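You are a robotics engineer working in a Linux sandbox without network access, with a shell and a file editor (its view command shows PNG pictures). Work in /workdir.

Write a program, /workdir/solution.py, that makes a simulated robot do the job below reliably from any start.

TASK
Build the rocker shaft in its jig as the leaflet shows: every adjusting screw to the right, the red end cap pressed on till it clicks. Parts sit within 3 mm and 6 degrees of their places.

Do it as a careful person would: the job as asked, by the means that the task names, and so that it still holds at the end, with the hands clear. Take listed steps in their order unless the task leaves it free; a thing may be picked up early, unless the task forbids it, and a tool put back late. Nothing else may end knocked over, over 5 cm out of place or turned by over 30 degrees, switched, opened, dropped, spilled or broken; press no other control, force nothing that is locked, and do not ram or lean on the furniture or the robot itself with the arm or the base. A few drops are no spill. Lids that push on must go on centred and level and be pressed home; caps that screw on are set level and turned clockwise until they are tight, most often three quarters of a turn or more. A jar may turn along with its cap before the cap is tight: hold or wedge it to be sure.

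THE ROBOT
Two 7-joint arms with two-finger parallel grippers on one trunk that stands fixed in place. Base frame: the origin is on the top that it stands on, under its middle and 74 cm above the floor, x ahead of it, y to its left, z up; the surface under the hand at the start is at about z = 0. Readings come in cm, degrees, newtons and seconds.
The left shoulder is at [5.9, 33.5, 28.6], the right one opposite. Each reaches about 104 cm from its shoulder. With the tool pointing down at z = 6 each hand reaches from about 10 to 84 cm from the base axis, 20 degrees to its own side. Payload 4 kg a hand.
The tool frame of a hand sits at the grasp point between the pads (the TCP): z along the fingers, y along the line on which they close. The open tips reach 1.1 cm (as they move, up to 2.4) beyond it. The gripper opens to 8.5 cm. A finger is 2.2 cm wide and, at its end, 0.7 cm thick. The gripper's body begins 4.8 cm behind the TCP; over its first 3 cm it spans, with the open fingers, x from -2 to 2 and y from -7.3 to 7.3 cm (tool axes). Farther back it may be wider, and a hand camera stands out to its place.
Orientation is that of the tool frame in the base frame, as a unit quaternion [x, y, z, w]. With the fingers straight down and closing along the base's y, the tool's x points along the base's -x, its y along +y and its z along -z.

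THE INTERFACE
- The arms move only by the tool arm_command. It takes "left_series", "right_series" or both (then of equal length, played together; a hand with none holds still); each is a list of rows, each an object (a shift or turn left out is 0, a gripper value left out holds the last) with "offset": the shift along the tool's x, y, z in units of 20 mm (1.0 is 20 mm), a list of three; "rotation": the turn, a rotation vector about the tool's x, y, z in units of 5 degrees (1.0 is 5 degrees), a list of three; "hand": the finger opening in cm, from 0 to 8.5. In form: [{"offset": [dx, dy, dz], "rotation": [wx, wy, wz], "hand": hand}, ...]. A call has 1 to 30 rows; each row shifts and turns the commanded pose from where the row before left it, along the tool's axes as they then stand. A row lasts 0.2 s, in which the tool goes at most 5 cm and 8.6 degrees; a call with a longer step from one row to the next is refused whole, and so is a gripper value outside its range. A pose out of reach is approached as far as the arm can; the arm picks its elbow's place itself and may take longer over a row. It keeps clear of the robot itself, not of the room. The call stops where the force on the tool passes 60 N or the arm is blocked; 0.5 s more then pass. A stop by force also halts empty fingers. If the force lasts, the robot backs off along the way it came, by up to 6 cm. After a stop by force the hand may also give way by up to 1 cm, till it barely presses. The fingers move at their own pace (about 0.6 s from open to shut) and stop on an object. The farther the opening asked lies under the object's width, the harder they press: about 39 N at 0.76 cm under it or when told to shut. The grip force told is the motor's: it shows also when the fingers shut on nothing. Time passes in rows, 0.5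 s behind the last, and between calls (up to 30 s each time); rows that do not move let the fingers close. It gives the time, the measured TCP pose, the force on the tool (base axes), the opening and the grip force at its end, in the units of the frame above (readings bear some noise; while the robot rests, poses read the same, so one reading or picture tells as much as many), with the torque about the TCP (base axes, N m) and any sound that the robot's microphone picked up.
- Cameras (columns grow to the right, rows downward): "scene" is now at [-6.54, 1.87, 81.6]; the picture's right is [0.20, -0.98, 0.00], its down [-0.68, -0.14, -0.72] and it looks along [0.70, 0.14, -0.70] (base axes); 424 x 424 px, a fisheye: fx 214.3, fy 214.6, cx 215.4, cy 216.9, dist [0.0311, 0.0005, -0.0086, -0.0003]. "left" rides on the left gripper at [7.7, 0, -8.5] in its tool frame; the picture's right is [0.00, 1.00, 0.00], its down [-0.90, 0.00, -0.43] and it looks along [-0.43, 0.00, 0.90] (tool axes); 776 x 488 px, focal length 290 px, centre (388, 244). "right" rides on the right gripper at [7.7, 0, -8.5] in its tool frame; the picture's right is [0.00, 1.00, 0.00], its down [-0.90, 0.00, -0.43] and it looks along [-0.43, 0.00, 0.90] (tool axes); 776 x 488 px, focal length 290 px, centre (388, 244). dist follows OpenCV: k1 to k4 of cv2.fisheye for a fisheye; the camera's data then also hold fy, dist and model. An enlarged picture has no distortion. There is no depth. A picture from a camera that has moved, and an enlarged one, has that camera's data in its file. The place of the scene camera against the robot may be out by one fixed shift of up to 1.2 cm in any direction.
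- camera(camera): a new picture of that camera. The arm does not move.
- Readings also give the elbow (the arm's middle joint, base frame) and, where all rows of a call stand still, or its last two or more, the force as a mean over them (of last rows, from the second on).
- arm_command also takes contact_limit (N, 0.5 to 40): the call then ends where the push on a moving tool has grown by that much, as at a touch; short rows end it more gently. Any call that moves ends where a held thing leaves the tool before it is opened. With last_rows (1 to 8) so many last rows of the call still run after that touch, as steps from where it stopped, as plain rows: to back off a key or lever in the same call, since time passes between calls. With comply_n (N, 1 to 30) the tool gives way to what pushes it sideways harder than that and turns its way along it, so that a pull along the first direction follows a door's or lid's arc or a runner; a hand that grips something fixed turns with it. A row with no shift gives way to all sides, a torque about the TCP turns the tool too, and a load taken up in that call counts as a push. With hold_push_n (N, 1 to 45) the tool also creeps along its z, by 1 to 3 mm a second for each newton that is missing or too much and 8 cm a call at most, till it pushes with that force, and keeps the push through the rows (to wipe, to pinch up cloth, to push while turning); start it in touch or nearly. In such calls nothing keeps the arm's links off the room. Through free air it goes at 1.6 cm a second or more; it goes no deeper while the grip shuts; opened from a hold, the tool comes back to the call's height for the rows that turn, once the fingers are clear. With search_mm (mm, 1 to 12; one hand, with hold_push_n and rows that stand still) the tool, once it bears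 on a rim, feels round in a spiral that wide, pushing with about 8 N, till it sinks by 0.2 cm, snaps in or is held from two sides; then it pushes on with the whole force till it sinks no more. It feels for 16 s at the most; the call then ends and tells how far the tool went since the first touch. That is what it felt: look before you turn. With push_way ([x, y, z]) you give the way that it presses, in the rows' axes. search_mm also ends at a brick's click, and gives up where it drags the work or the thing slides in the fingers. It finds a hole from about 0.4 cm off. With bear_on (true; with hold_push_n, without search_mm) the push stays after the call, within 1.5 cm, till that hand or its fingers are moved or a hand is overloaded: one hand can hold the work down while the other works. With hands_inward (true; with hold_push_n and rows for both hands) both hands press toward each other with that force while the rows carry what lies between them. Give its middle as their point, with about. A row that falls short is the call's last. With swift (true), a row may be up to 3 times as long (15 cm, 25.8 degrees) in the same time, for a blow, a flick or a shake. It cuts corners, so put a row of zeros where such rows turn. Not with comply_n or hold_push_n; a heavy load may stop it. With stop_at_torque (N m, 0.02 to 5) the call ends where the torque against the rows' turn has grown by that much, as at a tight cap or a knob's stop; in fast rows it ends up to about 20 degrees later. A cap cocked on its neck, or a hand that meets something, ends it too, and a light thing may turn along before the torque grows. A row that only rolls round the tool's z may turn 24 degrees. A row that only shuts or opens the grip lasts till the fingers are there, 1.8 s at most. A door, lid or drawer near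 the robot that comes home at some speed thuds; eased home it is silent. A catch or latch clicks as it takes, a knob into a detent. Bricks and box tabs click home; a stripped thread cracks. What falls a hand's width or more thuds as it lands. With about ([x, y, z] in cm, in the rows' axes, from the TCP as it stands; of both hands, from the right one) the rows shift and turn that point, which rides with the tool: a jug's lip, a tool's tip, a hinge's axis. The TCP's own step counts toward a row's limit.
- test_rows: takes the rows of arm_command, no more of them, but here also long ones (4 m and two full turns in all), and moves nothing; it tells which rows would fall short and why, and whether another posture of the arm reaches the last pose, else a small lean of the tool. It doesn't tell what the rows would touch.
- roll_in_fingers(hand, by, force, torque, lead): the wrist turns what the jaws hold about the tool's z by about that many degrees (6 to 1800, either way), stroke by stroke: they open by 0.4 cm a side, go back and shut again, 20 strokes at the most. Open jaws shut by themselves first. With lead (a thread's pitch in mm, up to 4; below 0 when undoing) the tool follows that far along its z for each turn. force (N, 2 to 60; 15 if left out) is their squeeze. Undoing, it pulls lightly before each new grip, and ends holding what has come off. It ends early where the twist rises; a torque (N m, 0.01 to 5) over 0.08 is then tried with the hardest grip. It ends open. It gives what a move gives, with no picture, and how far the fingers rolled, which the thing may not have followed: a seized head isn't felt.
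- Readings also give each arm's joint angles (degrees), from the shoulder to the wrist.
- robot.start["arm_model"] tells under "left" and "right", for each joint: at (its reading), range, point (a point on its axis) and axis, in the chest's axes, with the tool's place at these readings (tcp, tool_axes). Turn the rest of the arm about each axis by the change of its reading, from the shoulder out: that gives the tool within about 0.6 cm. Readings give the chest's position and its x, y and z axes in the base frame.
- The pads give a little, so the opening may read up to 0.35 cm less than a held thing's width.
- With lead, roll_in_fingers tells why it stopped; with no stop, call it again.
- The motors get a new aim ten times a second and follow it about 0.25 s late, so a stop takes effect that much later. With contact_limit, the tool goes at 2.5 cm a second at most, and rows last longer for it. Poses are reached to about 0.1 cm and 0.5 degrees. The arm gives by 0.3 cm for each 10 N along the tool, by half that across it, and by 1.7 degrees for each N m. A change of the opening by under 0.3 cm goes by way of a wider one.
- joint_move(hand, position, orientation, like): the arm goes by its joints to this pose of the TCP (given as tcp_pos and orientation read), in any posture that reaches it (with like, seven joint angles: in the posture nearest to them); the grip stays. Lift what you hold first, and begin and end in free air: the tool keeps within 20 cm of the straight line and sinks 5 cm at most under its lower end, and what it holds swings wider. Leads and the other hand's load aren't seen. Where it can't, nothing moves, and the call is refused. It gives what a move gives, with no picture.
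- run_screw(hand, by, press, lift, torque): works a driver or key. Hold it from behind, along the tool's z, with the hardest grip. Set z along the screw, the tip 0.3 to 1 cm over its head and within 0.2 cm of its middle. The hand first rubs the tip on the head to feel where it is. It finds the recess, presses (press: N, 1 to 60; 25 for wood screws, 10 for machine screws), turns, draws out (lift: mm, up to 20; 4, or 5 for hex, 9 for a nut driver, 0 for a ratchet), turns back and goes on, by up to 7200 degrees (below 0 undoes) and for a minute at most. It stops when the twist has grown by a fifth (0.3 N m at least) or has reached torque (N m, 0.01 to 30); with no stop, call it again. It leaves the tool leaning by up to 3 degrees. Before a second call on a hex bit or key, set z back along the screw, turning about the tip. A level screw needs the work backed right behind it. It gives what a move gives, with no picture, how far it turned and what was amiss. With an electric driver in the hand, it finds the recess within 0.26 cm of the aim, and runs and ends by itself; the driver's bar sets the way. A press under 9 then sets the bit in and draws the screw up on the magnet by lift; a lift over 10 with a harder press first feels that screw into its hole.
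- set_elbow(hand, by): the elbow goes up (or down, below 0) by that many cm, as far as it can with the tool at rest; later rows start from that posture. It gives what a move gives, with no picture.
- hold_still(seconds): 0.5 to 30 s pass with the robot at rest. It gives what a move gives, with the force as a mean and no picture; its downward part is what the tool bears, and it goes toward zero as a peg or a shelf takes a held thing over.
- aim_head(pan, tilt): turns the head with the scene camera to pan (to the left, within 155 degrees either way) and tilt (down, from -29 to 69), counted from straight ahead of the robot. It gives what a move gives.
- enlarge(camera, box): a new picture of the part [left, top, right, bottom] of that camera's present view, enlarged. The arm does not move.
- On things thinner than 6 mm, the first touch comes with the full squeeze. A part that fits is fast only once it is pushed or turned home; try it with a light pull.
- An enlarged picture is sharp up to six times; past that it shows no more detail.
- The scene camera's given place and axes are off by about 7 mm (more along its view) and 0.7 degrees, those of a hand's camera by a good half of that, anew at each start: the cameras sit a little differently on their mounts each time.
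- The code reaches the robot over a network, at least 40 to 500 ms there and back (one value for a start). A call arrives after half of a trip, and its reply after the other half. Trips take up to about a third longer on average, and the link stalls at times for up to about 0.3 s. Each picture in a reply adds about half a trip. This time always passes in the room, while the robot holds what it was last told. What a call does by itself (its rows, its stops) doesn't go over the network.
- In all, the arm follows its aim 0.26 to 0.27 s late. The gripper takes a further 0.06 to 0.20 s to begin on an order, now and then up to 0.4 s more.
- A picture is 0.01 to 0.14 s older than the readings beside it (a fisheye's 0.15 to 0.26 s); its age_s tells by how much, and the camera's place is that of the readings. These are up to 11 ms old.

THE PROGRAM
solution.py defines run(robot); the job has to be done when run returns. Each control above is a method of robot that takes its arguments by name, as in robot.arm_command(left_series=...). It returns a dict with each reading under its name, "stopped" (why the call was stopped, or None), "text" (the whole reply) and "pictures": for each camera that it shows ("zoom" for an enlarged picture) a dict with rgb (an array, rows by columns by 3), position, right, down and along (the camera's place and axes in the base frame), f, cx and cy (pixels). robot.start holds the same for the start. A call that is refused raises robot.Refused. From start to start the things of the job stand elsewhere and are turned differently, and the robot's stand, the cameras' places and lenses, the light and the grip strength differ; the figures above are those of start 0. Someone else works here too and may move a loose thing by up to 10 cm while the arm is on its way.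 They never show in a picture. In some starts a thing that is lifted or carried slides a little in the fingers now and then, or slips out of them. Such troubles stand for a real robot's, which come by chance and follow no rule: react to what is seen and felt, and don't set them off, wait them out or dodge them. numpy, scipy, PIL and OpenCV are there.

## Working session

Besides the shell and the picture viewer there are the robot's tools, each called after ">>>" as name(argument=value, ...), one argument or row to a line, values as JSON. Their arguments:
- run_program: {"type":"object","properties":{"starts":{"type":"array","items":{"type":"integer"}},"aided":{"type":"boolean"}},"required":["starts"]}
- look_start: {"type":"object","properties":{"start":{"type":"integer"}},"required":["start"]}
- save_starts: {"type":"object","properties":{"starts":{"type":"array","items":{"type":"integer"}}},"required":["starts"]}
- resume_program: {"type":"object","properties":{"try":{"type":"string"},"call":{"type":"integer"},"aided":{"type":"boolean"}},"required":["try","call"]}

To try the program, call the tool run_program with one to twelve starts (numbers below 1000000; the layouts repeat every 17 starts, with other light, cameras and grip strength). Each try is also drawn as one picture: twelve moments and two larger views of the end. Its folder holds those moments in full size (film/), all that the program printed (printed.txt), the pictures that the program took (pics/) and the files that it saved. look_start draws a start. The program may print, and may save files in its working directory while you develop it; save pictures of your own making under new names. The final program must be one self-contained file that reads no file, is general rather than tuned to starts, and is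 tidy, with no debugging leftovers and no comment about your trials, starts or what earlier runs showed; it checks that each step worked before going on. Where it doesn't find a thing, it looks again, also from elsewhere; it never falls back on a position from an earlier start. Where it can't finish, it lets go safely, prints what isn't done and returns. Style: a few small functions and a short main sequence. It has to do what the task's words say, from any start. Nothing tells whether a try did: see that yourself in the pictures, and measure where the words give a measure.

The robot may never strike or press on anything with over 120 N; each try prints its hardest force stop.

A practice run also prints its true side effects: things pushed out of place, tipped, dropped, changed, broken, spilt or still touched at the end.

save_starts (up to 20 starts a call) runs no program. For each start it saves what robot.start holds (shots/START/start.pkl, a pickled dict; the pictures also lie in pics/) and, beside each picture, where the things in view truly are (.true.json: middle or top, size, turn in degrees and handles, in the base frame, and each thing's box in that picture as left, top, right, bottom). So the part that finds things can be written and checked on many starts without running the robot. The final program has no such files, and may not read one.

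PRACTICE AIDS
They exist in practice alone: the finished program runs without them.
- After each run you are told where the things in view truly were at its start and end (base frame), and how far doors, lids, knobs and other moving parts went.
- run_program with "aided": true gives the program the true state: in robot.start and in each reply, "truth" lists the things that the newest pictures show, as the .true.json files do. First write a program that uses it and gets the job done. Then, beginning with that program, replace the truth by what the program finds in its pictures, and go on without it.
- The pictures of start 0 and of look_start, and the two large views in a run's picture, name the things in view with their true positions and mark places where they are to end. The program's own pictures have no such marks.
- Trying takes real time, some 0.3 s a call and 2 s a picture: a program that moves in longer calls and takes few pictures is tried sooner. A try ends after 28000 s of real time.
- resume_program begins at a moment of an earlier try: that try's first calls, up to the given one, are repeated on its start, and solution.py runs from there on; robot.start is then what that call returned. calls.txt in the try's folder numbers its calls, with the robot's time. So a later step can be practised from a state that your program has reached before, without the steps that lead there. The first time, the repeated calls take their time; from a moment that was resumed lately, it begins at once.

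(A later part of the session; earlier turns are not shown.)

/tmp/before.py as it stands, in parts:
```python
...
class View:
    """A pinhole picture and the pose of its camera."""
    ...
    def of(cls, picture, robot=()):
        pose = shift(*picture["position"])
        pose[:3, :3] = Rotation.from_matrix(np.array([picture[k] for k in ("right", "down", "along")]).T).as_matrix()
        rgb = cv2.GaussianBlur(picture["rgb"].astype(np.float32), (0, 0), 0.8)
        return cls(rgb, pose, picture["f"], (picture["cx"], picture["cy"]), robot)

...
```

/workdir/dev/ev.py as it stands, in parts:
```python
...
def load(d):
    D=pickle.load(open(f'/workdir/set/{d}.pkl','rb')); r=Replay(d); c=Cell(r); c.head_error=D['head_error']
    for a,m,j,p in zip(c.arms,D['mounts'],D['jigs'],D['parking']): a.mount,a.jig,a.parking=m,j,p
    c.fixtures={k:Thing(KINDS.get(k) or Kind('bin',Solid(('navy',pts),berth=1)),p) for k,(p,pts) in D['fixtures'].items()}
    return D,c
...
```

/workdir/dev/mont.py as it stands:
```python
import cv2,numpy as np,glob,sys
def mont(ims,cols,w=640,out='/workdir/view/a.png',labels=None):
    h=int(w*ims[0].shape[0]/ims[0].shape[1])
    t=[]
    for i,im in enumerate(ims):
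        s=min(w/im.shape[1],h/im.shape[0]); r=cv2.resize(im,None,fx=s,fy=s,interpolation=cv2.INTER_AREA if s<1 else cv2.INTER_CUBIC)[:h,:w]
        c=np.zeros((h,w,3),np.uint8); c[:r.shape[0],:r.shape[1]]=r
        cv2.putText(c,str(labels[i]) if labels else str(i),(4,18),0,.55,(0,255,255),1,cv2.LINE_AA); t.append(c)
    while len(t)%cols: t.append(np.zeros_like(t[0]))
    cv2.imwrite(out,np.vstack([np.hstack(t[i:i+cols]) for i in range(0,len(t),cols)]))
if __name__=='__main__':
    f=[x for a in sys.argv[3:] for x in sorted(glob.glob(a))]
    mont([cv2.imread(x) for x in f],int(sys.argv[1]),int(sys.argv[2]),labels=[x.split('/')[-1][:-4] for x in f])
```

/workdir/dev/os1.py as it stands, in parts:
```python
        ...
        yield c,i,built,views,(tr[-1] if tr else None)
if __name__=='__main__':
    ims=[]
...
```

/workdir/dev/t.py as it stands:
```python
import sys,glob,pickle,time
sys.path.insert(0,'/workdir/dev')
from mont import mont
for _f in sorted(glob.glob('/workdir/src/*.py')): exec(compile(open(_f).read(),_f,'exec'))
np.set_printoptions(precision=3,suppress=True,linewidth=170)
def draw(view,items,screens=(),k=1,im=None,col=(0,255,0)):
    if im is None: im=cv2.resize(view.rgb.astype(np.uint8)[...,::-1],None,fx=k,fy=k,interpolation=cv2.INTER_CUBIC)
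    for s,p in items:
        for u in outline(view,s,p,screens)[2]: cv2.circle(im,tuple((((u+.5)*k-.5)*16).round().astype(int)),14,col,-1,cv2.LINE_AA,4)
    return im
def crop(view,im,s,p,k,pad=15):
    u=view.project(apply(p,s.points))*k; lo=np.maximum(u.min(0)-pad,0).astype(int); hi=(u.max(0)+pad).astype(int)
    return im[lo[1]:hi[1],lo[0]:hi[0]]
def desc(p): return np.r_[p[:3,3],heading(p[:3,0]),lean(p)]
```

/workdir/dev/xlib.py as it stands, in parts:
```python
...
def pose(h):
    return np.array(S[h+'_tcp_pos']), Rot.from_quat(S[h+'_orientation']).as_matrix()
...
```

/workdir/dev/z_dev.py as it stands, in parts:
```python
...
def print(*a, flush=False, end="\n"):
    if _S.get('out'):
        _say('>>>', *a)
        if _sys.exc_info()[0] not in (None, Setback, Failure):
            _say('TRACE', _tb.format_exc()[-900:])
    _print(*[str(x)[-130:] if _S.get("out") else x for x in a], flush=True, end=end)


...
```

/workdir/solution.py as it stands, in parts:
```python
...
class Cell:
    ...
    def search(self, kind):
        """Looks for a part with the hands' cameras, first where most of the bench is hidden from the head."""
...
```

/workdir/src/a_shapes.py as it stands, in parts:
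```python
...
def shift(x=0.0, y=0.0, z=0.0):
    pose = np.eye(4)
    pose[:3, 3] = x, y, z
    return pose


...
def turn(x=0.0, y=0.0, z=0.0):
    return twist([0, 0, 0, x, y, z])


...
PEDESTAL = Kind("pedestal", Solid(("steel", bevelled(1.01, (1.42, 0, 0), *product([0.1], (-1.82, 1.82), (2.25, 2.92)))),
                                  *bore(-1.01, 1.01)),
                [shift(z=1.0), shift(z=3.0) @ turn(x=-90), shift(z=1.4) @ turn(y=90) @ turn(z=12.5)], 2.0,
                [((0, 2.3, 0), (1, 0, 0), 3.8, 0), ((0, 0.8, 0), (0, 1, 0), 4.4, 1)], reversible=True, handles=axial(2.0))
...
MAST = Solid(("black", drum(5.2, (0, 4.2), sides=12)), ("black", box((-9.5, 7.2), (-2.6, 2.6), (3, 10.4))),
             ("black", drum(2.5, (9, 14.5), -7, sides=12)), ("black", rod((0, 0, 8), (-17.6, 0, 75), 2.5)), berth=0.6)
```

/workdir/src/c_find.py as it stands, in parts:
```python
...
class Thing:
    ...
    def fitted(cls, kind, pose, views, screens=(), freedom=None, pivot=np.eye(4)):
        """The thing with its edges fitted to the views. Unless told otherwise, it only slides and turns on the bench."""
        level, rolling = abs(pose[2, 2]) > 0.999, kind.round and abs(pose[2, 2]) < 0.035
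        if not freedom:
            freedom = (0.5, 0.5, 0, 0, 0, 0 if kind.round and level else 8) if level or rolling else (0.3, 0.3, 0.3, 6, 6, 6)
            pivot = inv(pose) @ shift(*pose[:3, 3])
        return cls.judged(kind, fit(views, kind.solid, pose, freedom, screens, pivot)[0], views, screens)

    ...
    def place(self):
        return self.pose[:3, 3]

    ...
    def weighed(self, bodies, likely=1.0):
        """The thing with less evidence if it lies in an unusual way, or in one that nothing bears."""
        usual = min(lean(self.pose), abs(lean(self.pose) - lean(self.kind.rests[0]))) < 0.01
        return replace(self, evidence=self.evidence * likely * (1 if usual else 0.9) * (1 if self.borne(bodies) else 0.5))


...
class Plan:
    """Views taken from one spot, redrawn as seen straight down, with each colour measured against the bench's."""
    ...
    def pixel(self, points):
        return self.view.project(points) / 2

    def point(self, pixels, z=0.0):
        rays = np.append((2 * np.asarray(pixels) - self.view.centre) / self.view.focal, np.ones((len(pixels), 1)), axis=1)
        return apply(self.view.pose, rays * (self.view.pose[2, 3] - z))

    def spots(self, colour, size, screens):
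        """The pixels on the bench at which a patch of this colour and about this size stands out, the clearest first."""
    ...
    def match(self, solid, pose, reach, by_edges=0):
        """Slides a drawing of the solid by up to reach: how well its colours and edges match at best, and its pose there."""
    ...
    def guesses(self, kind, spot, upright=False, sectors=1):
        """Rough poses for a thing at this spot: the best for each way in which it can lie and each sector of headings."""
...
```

View /workdir/runs/034_start115/film.png

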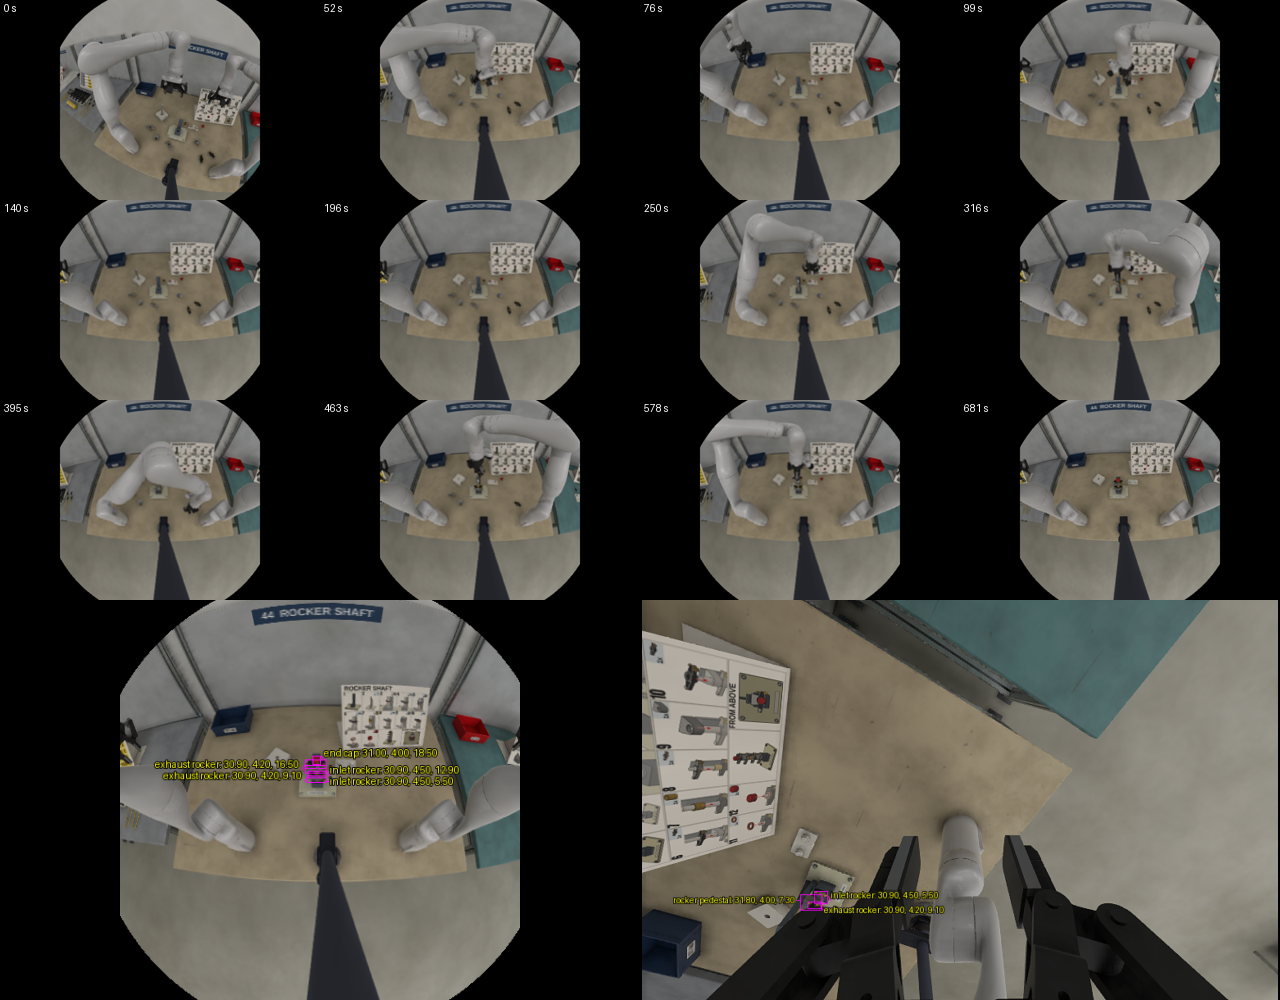

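>>> run_program(
  starts=[116,117,118,119,120,121],
)

```text
start 116: the program ran to its end; ended at 723 s after 322 calls; force stops 0; side effects: none; picture: runs/035_start116/film.png
truly, at the start (base frame, cm): rocker shaft middle [43.8, 10.8, 9.1], turned -107.0 degrees; thrust washer middle [43.2, -15.0, 1.8], turned -74.0 degrees; inlet rocker middle [20.1, 28.8, 0.8], turned 69.0 degrees; rocker pedestal middle [28.0, 13.4, 1.0], turned 121.0 degrees; exhaust rocker middle [22.5, -28.4, 0.8], turned 80.0 degrees; spacer tube middle [29.6, -22.4, 1.1], turned -61.0 degrees; inlet rocker middle [30.1, 22.3, 0.8], turned 28.0 degrees; rocker pedestal middle [20.4, -17.5, 1.0], turned 66.0 degrees; exhaust rocker middle [25.7, -35.9, 0.8], turned 176.0 degrees; thrust washer middle [44.8, -20.4, 1.8], turned -74.0 degrees; end cap middle [18.9, -11.1, 0.7], turned -64.0 degrees; leaflet middle [61.6, -21.2, 13.3], turned -86.0 degrees; washer holder middle [44.0, -17.7, 1.1], turned -74.0 degrees; shaft holder middle [43.8, 10.8, 1.5], turned -107.0 degrees
truly, at the end (base frame, cm): rocker shaft middle [31.0, -6.0, 10.1], turned -121.0 degrees; thrust washer middle [31.0, -6.0, 4.5], turned -77.0 degrees; inlet rocker middle [30.9, -5.5, 12.9], turned -90.0 degrees; rocker pedestal middle [31.8, -6.0, 14.7], turned -91.0 degrees; exhaust rocker middle [30.9, -5.7, 9.1], turned -91.0 degrees; spacer tube middle [31.0, -6.0, 11.0], turned -61.0 degrees; inlet rocker middle [30.9, -5.5, 5.5], turned -91.0 degrees; rocker pedestal middle [31.8, -6.0, 7.3], turned -91.0 degrees; exhaust rocker middle [30.9, -5.7, 16.5], turned -91.0 degrees; thrust washer middle [31.0, -6.0, 17.5], turned -75.0 degrees; end cap middle [31.0, -6.0, 18.6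], turned -63.0 degrees
The rocker shaft is built.

start 117: the program ran to its end; ended at 1114 s after 468 calls; force stops 0; side effects: none; picture: runs/035_start117/film.png
truly, at the start (base frame, cm): rocker shaft middle [50.2, 18.6, 9.1], turned -85.0 degrees; thrust washer middle [35.0, -17.5, 1.8], turned -112.0 degrees; inlet rocker middle [31.2, 33.4, 0.8], turned 86.0 degrees; rocker pedestal middle [27.6, 41.6, 1.0], turned 0.0 degrees; exhaust rocker middle [15.3, 2.7, 0.8], turned -32.0 degrees; spacer tube middle [51.3, 29.0, 1.1], turned -147.0 degrees; inlet rocker middle [8.5, 17.2, 0.8], turned 43.0 degrees; rocker pedestal middle [10.0, -6.0, 1.0], turned -164.0 degrees; exhaust rocker middle [17.2, -23.0, 0.8], turned 19.0 degrees; thrust washer middle [32.9, -22.7, 1.8], turned -112.0 degrees; end cap middle [31.9, -10.5, 0.7], turned -116.0 degrees; shaft holder middle [50.2, 18.6, 1.5], turned -85.0 degrees; washer holder middle [33.9, -20.1, 1.1], turned -112.0 degrees; blue bench bin middle [69.0, 51.0, 3.8], turned -87.0 degrees; leaflet middle [64.2, -23.4, 13.3], turned -82.0 degrees
truly, at the end (base frame, cm): rocker shaft middle [31.0, 4.0, 10.1], turned -79.0 degrees; inlet rocker middle [30.9, 4.5, 12.9], turned -90.0 degrees; rocker pedestal middle [31.8, 4.0, 14.7], turned -90.0 degrees; exhaust rocker middle [30.9, 4.3, 9.1], turned -90.0 degrees; spacer tube middle [31.0, 4.0, 11.0], turned -144.0 degrees; inlet rocker middle [30.9, 4.5, 5.5], turned -91.0 degrees; rocker pedestal middle [31.8, 4.0, 7.3], turned -90.0 degrees; exhaust rocker middle [30.9, 4.3, 16.5], turned -90.0 degrees; thrust washer middle [31.0, 4.0, 17.5], turned -113.0 degrees; end cap middle [31.0, 4.0, 18.5], turned -115.0 degrees
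Setback: the inlet rocker slipped out.
The rocker shaft is built.

start 118: the program ran to its end; ended at 910 s after 410 calls; force stops 0; side effects: none; picture: runs/035_start118/film.png
truly, at the start (base frame, cm): rocker shaft middle [33.7, 5.6, 9.1], turned -33.0 degrees; thrust washer middle [41.7, -11.2, 1.8], turned -28.0 degrees; inlet rocker middle [1.9, 12.3, 0.8], turned -32.0 degrees; rocker pedestal middle [30.7, 19.5, 1.0], turned 162.0 degrees; exhaust rocker middle [23.9, -36.3, 0.8], turned -130.0 degrees; spacer tube middle [32.2, -20.8, 1.1], turned -55.0 degrees; inlet rocker middle [16.7, 3.2, 0.8], turned -2.0 degrees; rocker pedestal middle [43.9, -29.0, 1.0], turned 22.0 degrees; exhaust rocker middle [22.5, -46.0, 0.8], turned -43.0 degrees; thrust washer middle [46.6, -13.8, 1.8], turned -28.0 degrees; end cap middle [38.1, -16.8, 0.7], turned -57.0 degrees; leaflet middle [65.2, -4.4, 13.3], turned -31.0 degrees; shaft holder middle [33.7, 5.6, 1.5], turned -33.0 degrees; washer holder middle [44.1, -12.5, 1.1], turned -28.0 degrees
truly, at the end (base frame, cm): rocker shaft middle [26.2, -10.6, 10.1], turned -45.0 degrees; thrust washer middle [26.2, -10.6, 4.5], turned -16.0 degrees; inlet rocker middle [25.8, -10.3, 12.9], turned -45.0 degrees; rocker pedestal middle [26.7, -10.1, 7.3], turned -44.0 degrees; exhaust rocker middle [25.9, -10.5, 9.1], turned -44.0 degrees; spacer tube middle [26.2, -10.6, 11.0], turned -49.0 degrees; inlet rocker middle [25.8, -10.3, 5.5], turned -44.0 degrees; rocker pedestal middle [26.7, -10.1, 14.7], turned -45.0 degrees; exhaust rocker middle [26.0, -10.5, 16.5], turned -45.0 degrees; thrust washer middle [26.1, -10.6, 17.5], turned -44.0 degrees; end cap middle [26.2,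 -10.6, 18.5], turned -71.0 degrees
Setback: the pedestal is no longer where it was seen.
Setback: the pedestal is no longer where it was seen.
Setback: the arm has no free way.
Setback: the pedestal is no longer where it was seen.
Setback: the pedestal lies out of reach.
The rocker shaft is built.

start 119: the program ran to its end; ended at 731 s after 362 calls; force stops 0; side effects: none; picture: runs/035_start119/film.png
truly, at the start (base frame, cm): rocker shaft middle [49.6, 12.1, 9.1], turned -109.0 degrees; thrust washer middle [36.8, -16.6, 1.8], turned -107.0 degrees; inlet rocker middle [20.8, 23.2, 0.8], turned -66.0 degrees; rocker pedestal middle [34.6, 28.9, 1.0], turned -77.0 degrees; exhaust rocker middle [23.4, -17.8, 0.8], turned -171.0 degrees; spacer tube middle [51.5, 21.0, 1.1], turned -46.0 degrees; inlet rocker middle [38.6, 19.3, 0.8], turned -9.0 degrees; rocker pedestal middle [15.1, 2.6, 1.0], turned -104.0 degrees; exhaust rocker middle [12.3, -22.7, 0.8], turned -101.0 degrees; thrust washer middle [35.2, -21.9, 1.8], turned -107.0 degrees; end cap middle [30.1, -8.8, 0.7], turned -115.0 degrees; leaflet middle [55.4, -19.6, 13.3], turned -89.0 degrees; washer holder middle [36.0, -19.3, 1.1], turned -107.0 degrees; shaft holder middle [49.6, 12.1, 1.5], turned -109.0 degrees
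truly, at the end (base frame, cm): rocker shaft middle [31.0, 4.0, 10.1], turned -120.0 degrees; thrust washer middle [31.0, 4.0, 4.5], turned -115.0 degrees; inlet rocker middle [30.9, 4.5, 12.9], turned -90.0 degrees; rocker pedestal middle [31.8, 4.0, 14.7], turned -90.0 degrees; exhaust rocker middle [30.9, 4.3, 9.1], turned -90.0 degrees; spacer tube middle [31.0, 4.0, 11.0], turned -60.0 degrees; inlet rocker middle [30.9, 4.5, 5.5], turned -90.0 degrees; rocker pedestal middle [31.8, 4.0, 7.3], turned -90.0 degrees; exhaust rocker middle [30.9, 4.3, 16.5], turned -90.0 degrees; thrust washer middle [31.0, 4.0, 17.5], turned -104.0 degrees; end cap middle [31.0, 4.0, 18.6], turned -116.0 degrees
Setback: the exhaust rocker has moved.
Setback: the fingers met something at the pedestal.
The rocker shaft is built.

start 120: the program ran to its end; ended at 628 s after 340 calls; force stops 0; side effects: none; picture: runs/035_start120/film.png
truly, at the start (base frame, cm): rocker shaft middle [43.7, 11.2, 9.1], turned -85.0 degrees; thrust washer middle [41.2, -24.9, 1.8], turned -77.0 degrees; inlet rocker middle [17.5, 27.5, 0.8], turned 70.0 degrees; rocker pedestal middle [31.5, 32.3, 1.0], turned -161.0 degrees; exhaust rocker middle [21.9, -27.1, 0.8], turned 83.0 degrees; spacer tube middle [19.2, -4.8, 1.1], turned -69.0 degrees; inlet rocker middle [31.9, 15.4, 0.8], turned 140.0 degrees; rocker pedestal middle [34.3, -34.6, 1.0], turned -84.0 degrees; exhaust rocker middle [22.9, -36.5, 0.8], turned 43.0 degrees; thrust washer middle [42.4, -30.4, 1.8], turned -77.0 degrees; end cap middle [45.0, -13.2, 0.7], turned -107.0 degrees; leaflet middle [61.7, -26.7, 13.3], turned -99.0 degrees; washer holder middle [41.8, -27.6, 1.1], turned -77.0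 degrees; shaft holder middle [43.7, 11.2, 1.5], turned -85.0 degrees
truly, at the end (base frame, cm): rocker shaft middle [31.0, -6.0, 10.1], turned -89.0 degrees; thrust washer middle [31.0, -6.0, 4.5], turned -76.0 degrees; inlet rocker middle [30.9, -5.5, 12.9], turned -90.0 degrees; rocker pedestal middle [31.8, -6.0, 14.7], turned -90.0 degrees; exhaust rocker middle [30.9, -5.8, 9.1], turned -87.0 degrees; spacer tube middle [31.0, -6.0, 11.0], turned -58.0 degrees; inlet rocker middle [30.9, -5.5, 5.5], turned -89.0 degrees; rocker pedestal middle [31.8, -6.0, 7.3], turned -89.0 degrees; exhaust rocker middle [30.9, -5.7, 16.5], turned -90.0 degrees; thrust washer middle [31.0, -6.0, 17.5], turned -79.0 degrees; end cap middle [31.0, -6.0, 18.5], turned -106.0 degrees
The rocker shaft is built.

start 121: the program ran to its end; ended at 827 s after 371 calls; force stops 0; side effects: none; picture: runs/035_start121/film.png
truly, at the start (base frame, cm): rocker shaft middle [40.5, 16.7, 9.1], turned -105.0 degrees; thrust washer middle [38.2, -10.4, 1.8], turned -61.0 degrees; inlet rocker middle [37.8, 39.7, 0.8], turned -176.0 degrees; rocker pedestal middle [53.1, 20.3, 1.0], turned 28.0 degrees; exhaust rocker middle [3.2, -10.2, 0.8], turned -150.0 degrees; spacer tube middle [29.9, -8.6, 1.1], turned 60.0 degrees; inlet rocker middle [34.9, 27.6, 0.8], turned -168.0 degrees; rocker pedestal middle [40.0, -22.7, 1.0], turned 118.0 degrees; exhaust rocker middle [11.2, -18.7, 0.8], turned -23.0 degrees; thrust washer middle [40.9, -15.3, 1.8], turned -61.0 degrees; end cap middle [29.4, -14.8, 0.7], turned 165.0 degrees; shaft holder middle [40.5, 16.7, 1.5], turned -105.0 degrees; washer holder middle [39.6, -12.8, 1.1], turned -61.0 degrees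; leaflet middle [61.7, -28.3, 13.3], turned -101.0 degrees
truly, at the end (base frame, cm): rocker shaft middle [31.0, 4.0, 10.1], turned -122.0 degrees; thrust washer middle [31.0, 4.0, 4.5], turned -60.0 degrees; inlet rocker middle [31.0, 4.5, 12.9], turned -91.0 degrees; rocker pedestal middle [31.8, 4.0, 7.3], turned -90.0 degrees; exhaust rocker middle [31.0, 4.3, 16.5], turned -91.0 degrees; spacer tube middle [31.0, 4.0, 11.0], turned 60.0 degrees; inlet rocker middle [31.0, 4.5, 5.5], turned -90.0 degrees; rocker pedestal middle [31.8, 4.0, 14.7], turned -90.0 degrees; exhaust rocker middle [30.9, 4.2, 9.1], turned -90.0 degrees; thrust washer middle [31.0, 4.0, 17.5], turned -62.0 degrees; end cap middle [31.0, 4.0, 18.5], turned 166.0 degrees
Setback: the pedestal has moved.
Setback: the pedestal slipped out.
Setback: the exhaust rocker slipped out.
The rocker shaft is built.
```

```bash
cd /workdir; cp solution.py final_035.py; tail -22 runs/035_start116/calls.txt | cut -c1-200; echo; tail -22 runs/035_start119/calls.txt | cut -c1-200; python3 - <<'E'
import pickle,glob,re,collections
for d in sorted(glob.glob('/workdir/runs/0[12]*')+glob.glob('/workdir/runs/030*')):
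    try: L=pickle.load(open(d+'/log.pkl','rb'))
    except Exception: continue
    snap=[i for i,x in enumerate(L) if not isinstance(x[2],str) and re.search('heard:.*snap',x[2]['text'])]
    if not snap: continue
    zs=[]
    for i in range(max(0,snap[0]-12),len(L)):
        r=L[i][2]
        if isinstance(r,str): continue
        tr=r.get('truth') or []; tr=tr['things'] if isinstance(tr,dict) else tr
        z=[x['centre'][2] for x in tr if x['name']=='end cap']
        if i==snap[0]: zs.append('SNAP')
        if z and z[0]<19.1 and z[0]>18 and (not zs or zs[-1]!=z[0]): zs.append(z[0])
    print(d[-12:],*zs,end=' | ')
E
```

```text
301 681.6 s arm_command
302 683.0 s arm_command
303 686.5 s arm_command
304 686.8 s enlarge
305 688.2 s arm_command
306 689.2 s arm_command
307 690.3 s arm_command
308 691.4 s arm_command
309 692.4 s arm_command
310 695.1 s arm_command
311 696.1 s arm_command
312 698.2 s arm_command
313 699.6 s arm_command
314 700.0 s enlarge
315 700.5 s enlarge
316 702.2 s enlarge
317 707.7 s joint_move
318 708.0 s enlarge
319 714.4 s arm_command
320 715.5 s arm_command
321 719.0 s joint_move
322 722.5 s joint_move

341 699.8 s arm_command
342 703.1 s arm_command
343 703.2 s enlarge
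344 704.3 s arm_command
345 705.1 s arm_command
346 706.0 s arm_command
347 706.8 s arm_command
348 707.7 s arm_command
349 708.5 s arm_command
350 711.0 s arm_command
351 711.8 s arm_command
352 714.1 s arm_command
353 715.3 s arm_command
354 715.5 s enlarge
355 715.7 s enlarge
356 716.1 s enlarge
357 717.4 s joint_move
358 717.6 s enlarge
359 723.7 s arm_command
360 724.5 s arm_command
361 727.7 s joint_move
362 730.8 s joint_move
/017_start17 18.7 SNAP 18.5 | s/017_start6 18.7 SNAP 18.5 | s/018_start0 SNAP 18.5 | /018_start35 18.8 SNAP 18.5 | s/019_start0 18.8 SNAP 18.5 | /019_start17 18.7 SNAP 18.5 | /019_start36 18.7 SNAP 18.5 | s/019_start4 18.9 SNAP 18.5 | /020_start52 SNAP 18.5 | /020_start54 18.7 SNAP 18.5 | /020_start57 18.7 SNAP 18.5 | /020_start58 18.9 SNAP 18.5 | /020_start59 SNAP 18.5 | /020_start60 18.8 SNAP 18.5 | /020_start61 18.7 SNAP 18.5 | /021_start56 18.7 SNAP 18.5 | /021_start62 18.7 SNAP 18.5 | /021_start63 18.7 SNAP 18.5 | /021_start64 18.7 SNAP 18.5 | /021_start65 18.7 SNAP 18.5 | /021_start66 18.8 SNAP 18.5 | /022_start67 18.7 18.6 SNAP 18.5 | /022_start72 18.8 18.6 SNAP 18.5 | /022_start73 18.7 18.6 SNAP 18.5 | /023_start69 SNAP 18.5 | /024_start70 18.7 18.6 SNAP 18.5 | 
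```

```bash
cd /workdir; cat > solution.py <<'E'
import numpy as np
from scipy.spatial.transform import Rotation as R
def run(robot):
    s=robot.start
    side=min(('left','right'),key=lambda h:s[h+'_tcp_pos'][2])
    def say(tag,r):
        tr=r.get('truth') or []; tr=tr['things'] if isinstance(tr,dict) else tr
        print(tag,r[side+'_tcp_pos'],'F',r[side+'_force'],'w',r[side+'_width'],(r.get('stopped') or '')[:45],[l for l in r['text'].split('\n') if 'heard' in l],
              [(x['name'][:3],x['centre'],x['tilt']) for x in tr if x['name'] in('end cap','rocker shaft')])
        return r
    def cmd(tag,rows,**k): return say(tag,robot.arm_command(**{side+'_series':rows},**k))
    up=R.from_quat(s[side+'_orientation']).as_matrix()[2]
    def rows(cm,n): return [{'offset':(up*cm/n/2).tolist()}]*n
    say('start',s); w=s[side+'_width']
    cmd('open',[{'hand':w+0.55},{},{},{}])
    cmd('shut',[{'hand':0}])
    cmd('pull',rows(0.8,10),contact_limit=5)
    cmd('rest',[{},{}])
    cmd('press',rows(-1.6,16),contact_limit=25)
    cmd('open',[{'hand':w+0.55},{},{},{}])
E
```

```text
(no output)
```

>>> resume_program(
  try="035_start116",
  call=311,
  aided=true,
)

```text
start 116: the program ran to its end; ended at 709 s after 6 calls; force stops 0; side effects: none; picture: runs/036_start116/film.png
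truly, at the start (base frame, cm): rocker shaft middle [43.8, 10.8, 9.1], turned -107.0 degrees; thrust washer middle [43.2, -15.0, 1.8], turned -74.0 degrees; inlet rocker middle [20.1, 28.8, 0.8], turned 69.0 degrees; rocker pedestal middle [28.0, 13.4, 1.0], turned 121.0 degrees; exhaust rocker middle [22.5, -28.4, 0.8], turned 80.0 degrees; spacer tube middle [29.6, -22.4, 1.1], turned -61.0 degrees; inlet rocker middle [30.1, 22.3, 0.8], turned 28.0 degrees; rocker pedestal middle [20.4, -17.5, 1.0], turned 66.0 degrees; exhaust rocker middle [25.7, -35.9, 0.8], turned 176.0 degrees; thrust washer middle [44.8, -20.4, 1.8], turned -74.0 degrees; end cap middle [18.9, -11.1, 0.7], turned -64.0 degrees; leaflet middle [61.6, -21.2, 13.3], turned -86.0 degrees; washer holder middle [44.0, -17.7, 1.1], turned -74.0 degrees; shaft holder middle [43.8, 10.8, 1.5], turned -107.0 degrees
truly, at the end (base frame, cm): rocker shaft middle [31.0, -6.0, 10.1], turned -119.0 degrees; thrust washer middle [31.0, -6.0, 4.5], turned -76.0 degrees; inlet rocker middle [30.9, -5.5, 12.9], turned -89.0 degrees; rocker pedestal middle [31.8, -6.0, 14.7], turned -90.0 degrees; exhaust rocker middle [30.9, -5.7, 9.1], turned -90.0 degrees; spacer tube middle [31.0, -6.0, 11.0], turned -60.0 degrees; inlet rocker middle [30.9, -5.5, 5.5], turned -90.0 degrees; rocker pedestal middle [31.8, -6.0, 7.3], turned -90.0 degrees; exhaust rocker middle [30.9, -5.8, 16.5], turned -90.0 degrees; thrust washer middle [31.0, -6.0, 17.5], turned -74.0 degrees; end cap middle [31.0, -6.0, 18.6], turned -60.0 degrees; washer holder middle [44.0, -17.7, 1.1], turned -74.0 degrees; shaft holder middle [43.7, 10.8, 1.5], turned -107.0 degrees; leaflet middle [61.6, -21.2, 13.3], turned -86.0 degrees
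start [30.95, -6.0, 20.58] F [0.5, 1.0, 3.8] w 2.58  [] [('roc', [31.0, -6.0, 10.1], 0), ('end', [31.0, -6.1, 18.6], 0)]
open [30.96, -6.03, 20.41] F [0.0, -0.5, -0.4] w 3.14  ['heard: snap'] [('roc', [31.0, -6.0, 10.1], 0), ('end', [31.0, -6.0, 18.6], 0)]
shut [30.97, -6.03, 20.41] F [0.0, 1.2, -0.4] w 2.55  [] [('roc', [31.0, -6.0, 10.1], 0), ('end', [31.0, -6.0, 18.6], 0)]
pull [30.91, -5.98, 20.42] F [0.7, 0.2, -0.6] w 2.55 stopped in row 5 (left hand): the force on th [] [('roc', [31.0, -6.0, 10.1], 0), ('end', [30.9, -5.9, 18.7], 0)]
rest [30.9, -5.95, 20.43] F [0.6, 0.1, -0.6] w 2.55  [] [('roc', [31.0, -6.0, 10.1], 0), ('end', [30.9, -5.9, 18.7], 0)]
press [31.02, -6.24, 20.05] F [-1.7, 2.8, 21.5] w 2.55  [] [('roc', [31.0, -6.1, 10.1], 1), ('end', [31.0, -6.1, 18.7], 1)]
open [31.02, -6.23, 20.07] F [0.0, -0.1, -1.4] w 3.16  ['heard: pop'] [('roc', [31.0, -6.0, 10.1], 0), ('end', [31.0, -6.0, 18.6], 0)]
```

>>> resume_program(
  try="035_start119",
  call=351,
  aided=true,
)

```text
start 119: the program ran to its end; ended at 724 s after 6 calls; force stops 0; side effects: none; picture: runs/037_start119/film.png
truly, at the start (base frame, cm): rocker shaft middle [49.6, 12.1, 9.1], turned -109.0 degrees; thrust washer middle [36.8, -16.6, 1.8], turned -107.0 degrees; inlet rocker middle [20.8, 23.2, 0.8], turned -66.0 degrees; rocker pedestal middle [34.6, 28.9, 1.0], turned -77.0 degrees; exhaust rocker middle [23.4, -17.8, 0.8], turned -171.0 degrees; spacer tube middle [51.5, 21.0, 1.1], turned -46.0 degrees; inlet rocker middle [38.6, 19.3, 0.8], turned -9.0 degrees; rocker pedestal middle [15.1, 2.6, 1.0], turned -104.0 degrees; exhaust rocker middle [12.3, -22.7, 0.8], turned -101.0 degrees; thrust washer middle [35.2, -21.9, 1.8], turned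 -107.0 degrees; end cap middle [30.1, -8.8, 0.7], turned -115.0 degrees; leaflet middle [55.4, -19.6, 13.3], turned -89.0 degrees; washer holder middle [36.0, -19.3, 1.1], turned -107.0 degrees; shaft holder middle [49.6, 12.1, 1.5], turned -109.0 degrees
truly, at the end (base frame, cm): rocker shaft middle [31.0, 4.0, 10.1], turned -120.0 degrees; thrust washer middle [31.0, 4.0, 4.5], turned -115.0 degrees; inlet rocker middle [30.9, 4.6, 12.9], turned -90.0 degrees; rocker pedestal middle [31.8, 4.0, 14.7], turned -90.0 degrees; exhaust rocker middle [30.9, 4.3, 9.1], turned -90.0 degrees; spacer tube middle [31.0, 4.0, 11.0], turned -60.0 degrees; inlet rocker middle [30.9, 4.5, 5.5], turned -90.0 degrees; rocker pedestal middle [31.8, 4.0, 7.3], turned -90.0 degrees; exhaust rocker middle [30.9, 4.3, 16.5], turned -90.0 degrees; thrust washer middle [31.0, 4.0, 17.5], turned -104.0 degrees; end cap middle [31.0, 4.0, 18.6], turned -119.0 degrees; shaft holder middle [49.6, 12.1, 1.5], turned -109.0 degrees; washer holder middle [35.9, -19.2, 1.1], turned -106.0 degrees; leaflet middle [55.4, -19.6, 13.3], turned -89.0 degrees
start [31.19, 3.99, 20.55] F [0.6, 0.4, 2.0] w 2.55  [] [('roc', [31.0, 4.0, 10.1], 0), ('end', [31.0, 4.0, 18.6], 0)]
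open [31.19, 4.0, 20.45] F [-0.1, 0.9, -0.9] w 3.04  ['heard: snap'] [('roc', [31.0, 4.0, 10.1], 0), ('end', [31.0, 4.0, 18.6], 0)]
shut [31.19, 4.0, 20.45] F [0.1, -0.1, 0.4] w 2.54  [] [('roc', [31.0, 4.0, 10.1], 0), ('end', [31.0, 4.0, 18.6], 0)]
pull [31.24, 4.01, 20.47] F [-0.6, 0.3, -0.1] w 2.54 stopped in row 5 (left hand): the force on th [] [('roc', [31.0, 4.0, 10.1], 0), ('end', [31.1, 4.0, 18.7], 0)]
rest [31.24, 4.11, 20.48] F [-0.3, -0.7, 0.0] w 2.54  [] [('roc', [31.0, 4.1, 10.1], 0), ('end', [31.1, 4.1, 18.7], 0)]
press [31.21, 4.02, 20.06] F [0.3, -0.9, -0.6] w 2.54 stopped in row 16 (left hand): the force on t [] [('roc', [31.0, 4.0, 10.1], 0), ('end', [31.0, 4.0, 18.6], 0)]
open [31.14, 4.12, 20.04] F [0.5, -0.5, 0.1] w 3.14  [] [('roc', [31.0, 4.0, 10.1], 0), ('end', [31.0, 4.0, 18.6], 0)]
```

```bash
cd /workdir; cp final_035.py solution.py; ls runs | tail -3
```

```text
035_start121
036_start116
037_start119
```

```bash
cd /workdir; cmp solution.py runs/035_start116/solution.py && echo restored; ls runs/035_start118/pics | sed 's/.*_//' | sort | uniq -c; awk '{printf "%s:%s ", $1, substr($4,1,1)} END {print ""}' runs/035_start118/calls.txt | tr ' ' '\n' | awk -F: '{ if ($2=="e") {n++} else { if (n>=6) print "survey ends", $1-1; n=0 } }' | tr '\n' ';'; ls runs/035_start118/pics | head -4; cat runs/035_start118/pics/$(ls runs/035_start118/pics | grep json | sed -n 30p) | cut -c1-400
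```

```text
restored
      1 left.json
      1 left.png
      1 right.json
      1 right.png
      2 scene.json
      2 scene.png
    115 zoom.json
    115 zoom.png
survey ends 8;survey ends 37;survey ends 124;survey ends 138;survey ends 252;survey ends 275;000_left.json
000_left.png
000_right.json
000_right.png
{"position": [49.01, -9.06, 22.34], "right": [0.2561, -0.9666, -0.0006], "down": [-0.8721, -0.2312, 0.4314], "along": [-0.4171, -0.1099, -0.9022], "f": 639.2, "cx": 389.8, "cy": 303.0, "age_s": 0.05}
```

```bash
cd /workdir/dev; export OMP_NUM_THREADS=1; cat > u1.py <<'E'
from t import *
import json
from PIL import Image
d='/workdir/runs/035_start118'
calls=[l.split() for l in open(d+'/calls.txt') if l[0].isdigit()]
en=[int(c[0]) for c in calls if c[-1]=='enlarge']; fs=sorted(glob.glob(d+'/pics/*_zoom.png'),key=lambda f:(len(f),f))
def view(n):
    f=fs[en.index(n)]; return View.of({**json.load(open(f[:-3]+'json')),'rgb':np.array(Image.open(f).convert('RGB'))})
if __name__=='__main__':
    ims=[Plan([view(i) for i in range(n-5,n+1)],(-15,-65),(70,45)).view.rgb[...,::-1].astype(np.uint8) for n in (37,124,252)]
    mont(ims,3,430)
    print([(n,view(n).pose[:3,3].round().astype(int).tolist()) for n in en if 100<n<300 and view(n).pose[2,3]<70])
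E
python3 u1.py
```

```text
[(110, [32, -16, 35]), (114, [40, -20, 21]), (128, [40, -10, 24]), (141, [26, 5, 17]), (144, [26, 7, 12]), (150, [35, -1, 28]), (160, [35, -1, 32]), (165, [23, -37, 23]), (168, [22, -39, 17]), (174, [28, -13, 33]), (182, [29, -13, 38]), (187, [25, -19, 21]), (190, [25, -18, 15]), (199, [18, -10, 31]), (211, [18, -10, 35]), (218, [-4, 16, 21]), (221, [-4, 16, 15]), (227, [21, -5, 31]), (235, [21, -5, 35]), (239, [-33, -8, 25]), (258, [17, 7, 19]), (283, [-33, -8, 25]), (291, [36, -37, 25]), (295, [12, 5, 29])]
```

View /workdir/view/a.png

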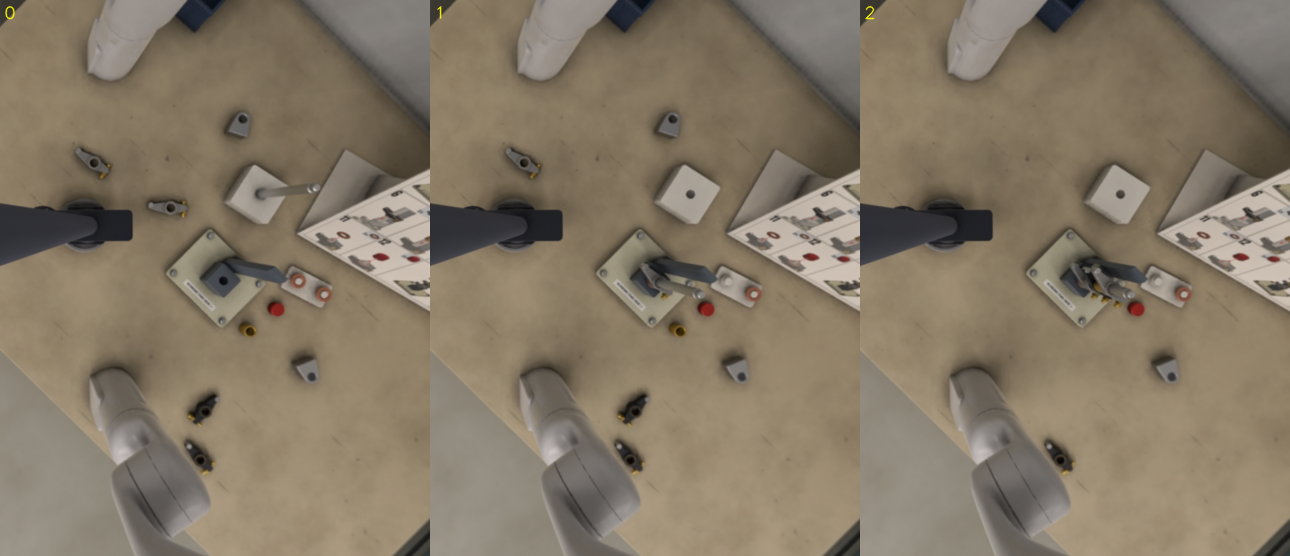

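```bash
cd /workdir/dev; export OMP_NUM_THREADS=1; cat > u2.py <<'E'
from u1 import *
for n in (37,124,252):
    plan=Plan([view(i) for i in range(n-5,n+1)],(-25,-75),(90,70))
    scr=[(MAST,np.eye(4))]
    sp=plan.spots('steel',4,scr); P=plan.point(sp,1.0)
    print(n,len(sp),[(k,P[k,:2].round().tolist()) for k in range(len(sp)) if min(norm(P[k,:2]-[43.9,-29]),norm(P[k,:2]-[30.7,19.5]))<4])
    u=plan.pixel(np.array([43.9,-29,2.0])).astype(int); print(' feat',plan.features[u[1]-3:u[1]+3,u[0]-3:u[0]+3,:3].mean((0,1)))
    for k in range(len(sp)):
        if norm(P[k,:2]-[43.9,-29])<4:
            for pose in plan.guesses(PEDESTAL,sp[k],False):
                t=Thing.fitted(PEDESTAL,pose,plan.sharpest,scr); print('  ',desc(pose).round(1),'match %.2f'%plan.match(PEDESTAL.solid,pose,0.2)[0],desc(t.pose).round(1),'c%.2f e%.2f'%(t.clarity,t.evidence))
    if n==37: print(P[:25,:2].round().astype(int).tolist())
E
python3 u2.py
```

```text
37 114 [(0, [32.0, 19.0]), (1, [45.0, -27.0])]
 feat [-0.216  0.523  0.001]
   [ 45.1 -28.8   1.   21.    0. ] match 0.71 [ 45.2 -28.8   1.   22.1   0. ] c0.48 e10.55
   [ 44.8 -27.8   3.   15.   90. ] match 0.63 [ 45.  -27.8   3.1  24.4  93. ] c0.26 e0.37
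   [ 43.4 -26.8   1.4  30.   90. ] match 0.48 [ 43.4 -26.9   1.6   8.5  83. ] c0.33 e3.17
[[32, 19], [45, -27], [45, -13], [16, 4], [46, -11], [1, 14], [53, 13], [34, 11], [36, 2], [-25, 31], [30, 5], [40, -10], [5, 12], [3, 31], [20, 4], [39, 8], [89, -39], [8, 30], [-2, 54], [44, 0], [82, -21], [82, -14], [48, -3], [26, -2], [19, -9]]
124 123 [(0, [32.0, 19.0]), (1, [45.0, -27.0])]
 feat [-0.225  0.509  0.   ]
   [ 45.1 -28.8   1.   21.    0. ] match 0.70 [ 45.2 -28.8   1.   22.5   0. ] c0.46 e9.81
   [ 44.8 -27.8   3.   15.   90. ] match 0.63 [ 45.  -27.8   3.1  24.7  93. ] c0.26 e0.21
   [ 43.4 -26.8   1.4  30.   90. ] match 0.48 [ 43.4 -26.9   1.6   6.3  81.9] c0.33 e3.20
252 119 [(0, [45.0, -27.0])]
 feat [-0.21   0.521  0.   ]
   [ 45.1 -28.8   1.   21.    0. ] match 0.69 [ 45.2 -28.8   1.   22.3   0. ] c0.47 e9.96
   [ 44.6 -27.8   3.    9.   90. ] match 0.59 [ 44.6 -27.8   2.9   8.   85.5] c0.22 e-1.15
   [ 43.4 -26.8   1.4  30.   90. ] match 0.46 [ 43.4 -26.9   1.6   6.   82.5] c0.32 e2.91
```

```bash
cd /workdir/dev; export OMP_NUM_THREADS=1; cat > u3.py <<'E'
from u1 import *
ims=[]
for n in (114,128,239,291):
    v=view(n); im=v.rgb[...,::-1].astype(np.uint8)
    if n in (114,291):
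        th=Thing(PEDESTAL,shift(44.2,-28.9,1)@turn(z=22)); plan=Plan([v],th.place[:2]-18,th.place[:2]+18); scr=[(MAST,np.eye(4))]
        poses=[th.pose,*plan.guesses(PEDESTAL,plan.pixel(th.middle),sectors=6)]
        f=sorted([Thing.fitted(PEDESTAL,p,[v],scr).weighed(scr) for p in poses],key=lambda t:-t.evidence)
        for t in f[:4]: print(n,desc(t.pose).round(1),'c%.2f e%.2f'%(t.clarity,t.evidence))
        im=draw(v,[f[0].body])
    ims.append(im)
mont(ims,2,600)
E
python3 u3.py; sed -n 108,120p ../runs/035_start118/calls.txt | tr '\n' ';'
```

```text
114 [ 44.1 -29.6   1.   22.4   0. ] c0.31 e2.25
114 [ 44.1 -29.    1.   24.1   0. ] c0.27 e0.71
114 [  44.3  -27.     1.6 -131.5   94.4] c0.26 e0.17
114 [ 42.6 -27.6   1.4   6.6  88.7] c0.24 e-0.18
291 [ 44.2 -28.9   1.   22.    0. ] c0.00 e-0.00
291 [ 40.8 -25.9   1.   -9.    0. ] c0.00 e-0.00
291 [ 41.5 -25.5   1.   51.    0. ] c0.00 e-0.00
291 [ 41.5 -24.7   1.  111.    0. ] c0.00 e-0.00
108 242.1 s arm_command;109 242.2 s enlarge;110 242.3 s enlarge;111 247.1 s arm_command;112 252.8 s joint_move;113 258.4 s joint_move;114 258.5 s enlarge;115 262.5 s arm_command;116 264.3 s arm_command;117 267.6 s joint_move;118 271.0 s joint_move;119 271.1 s enlarge;120 271.2 s enlarge;
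```

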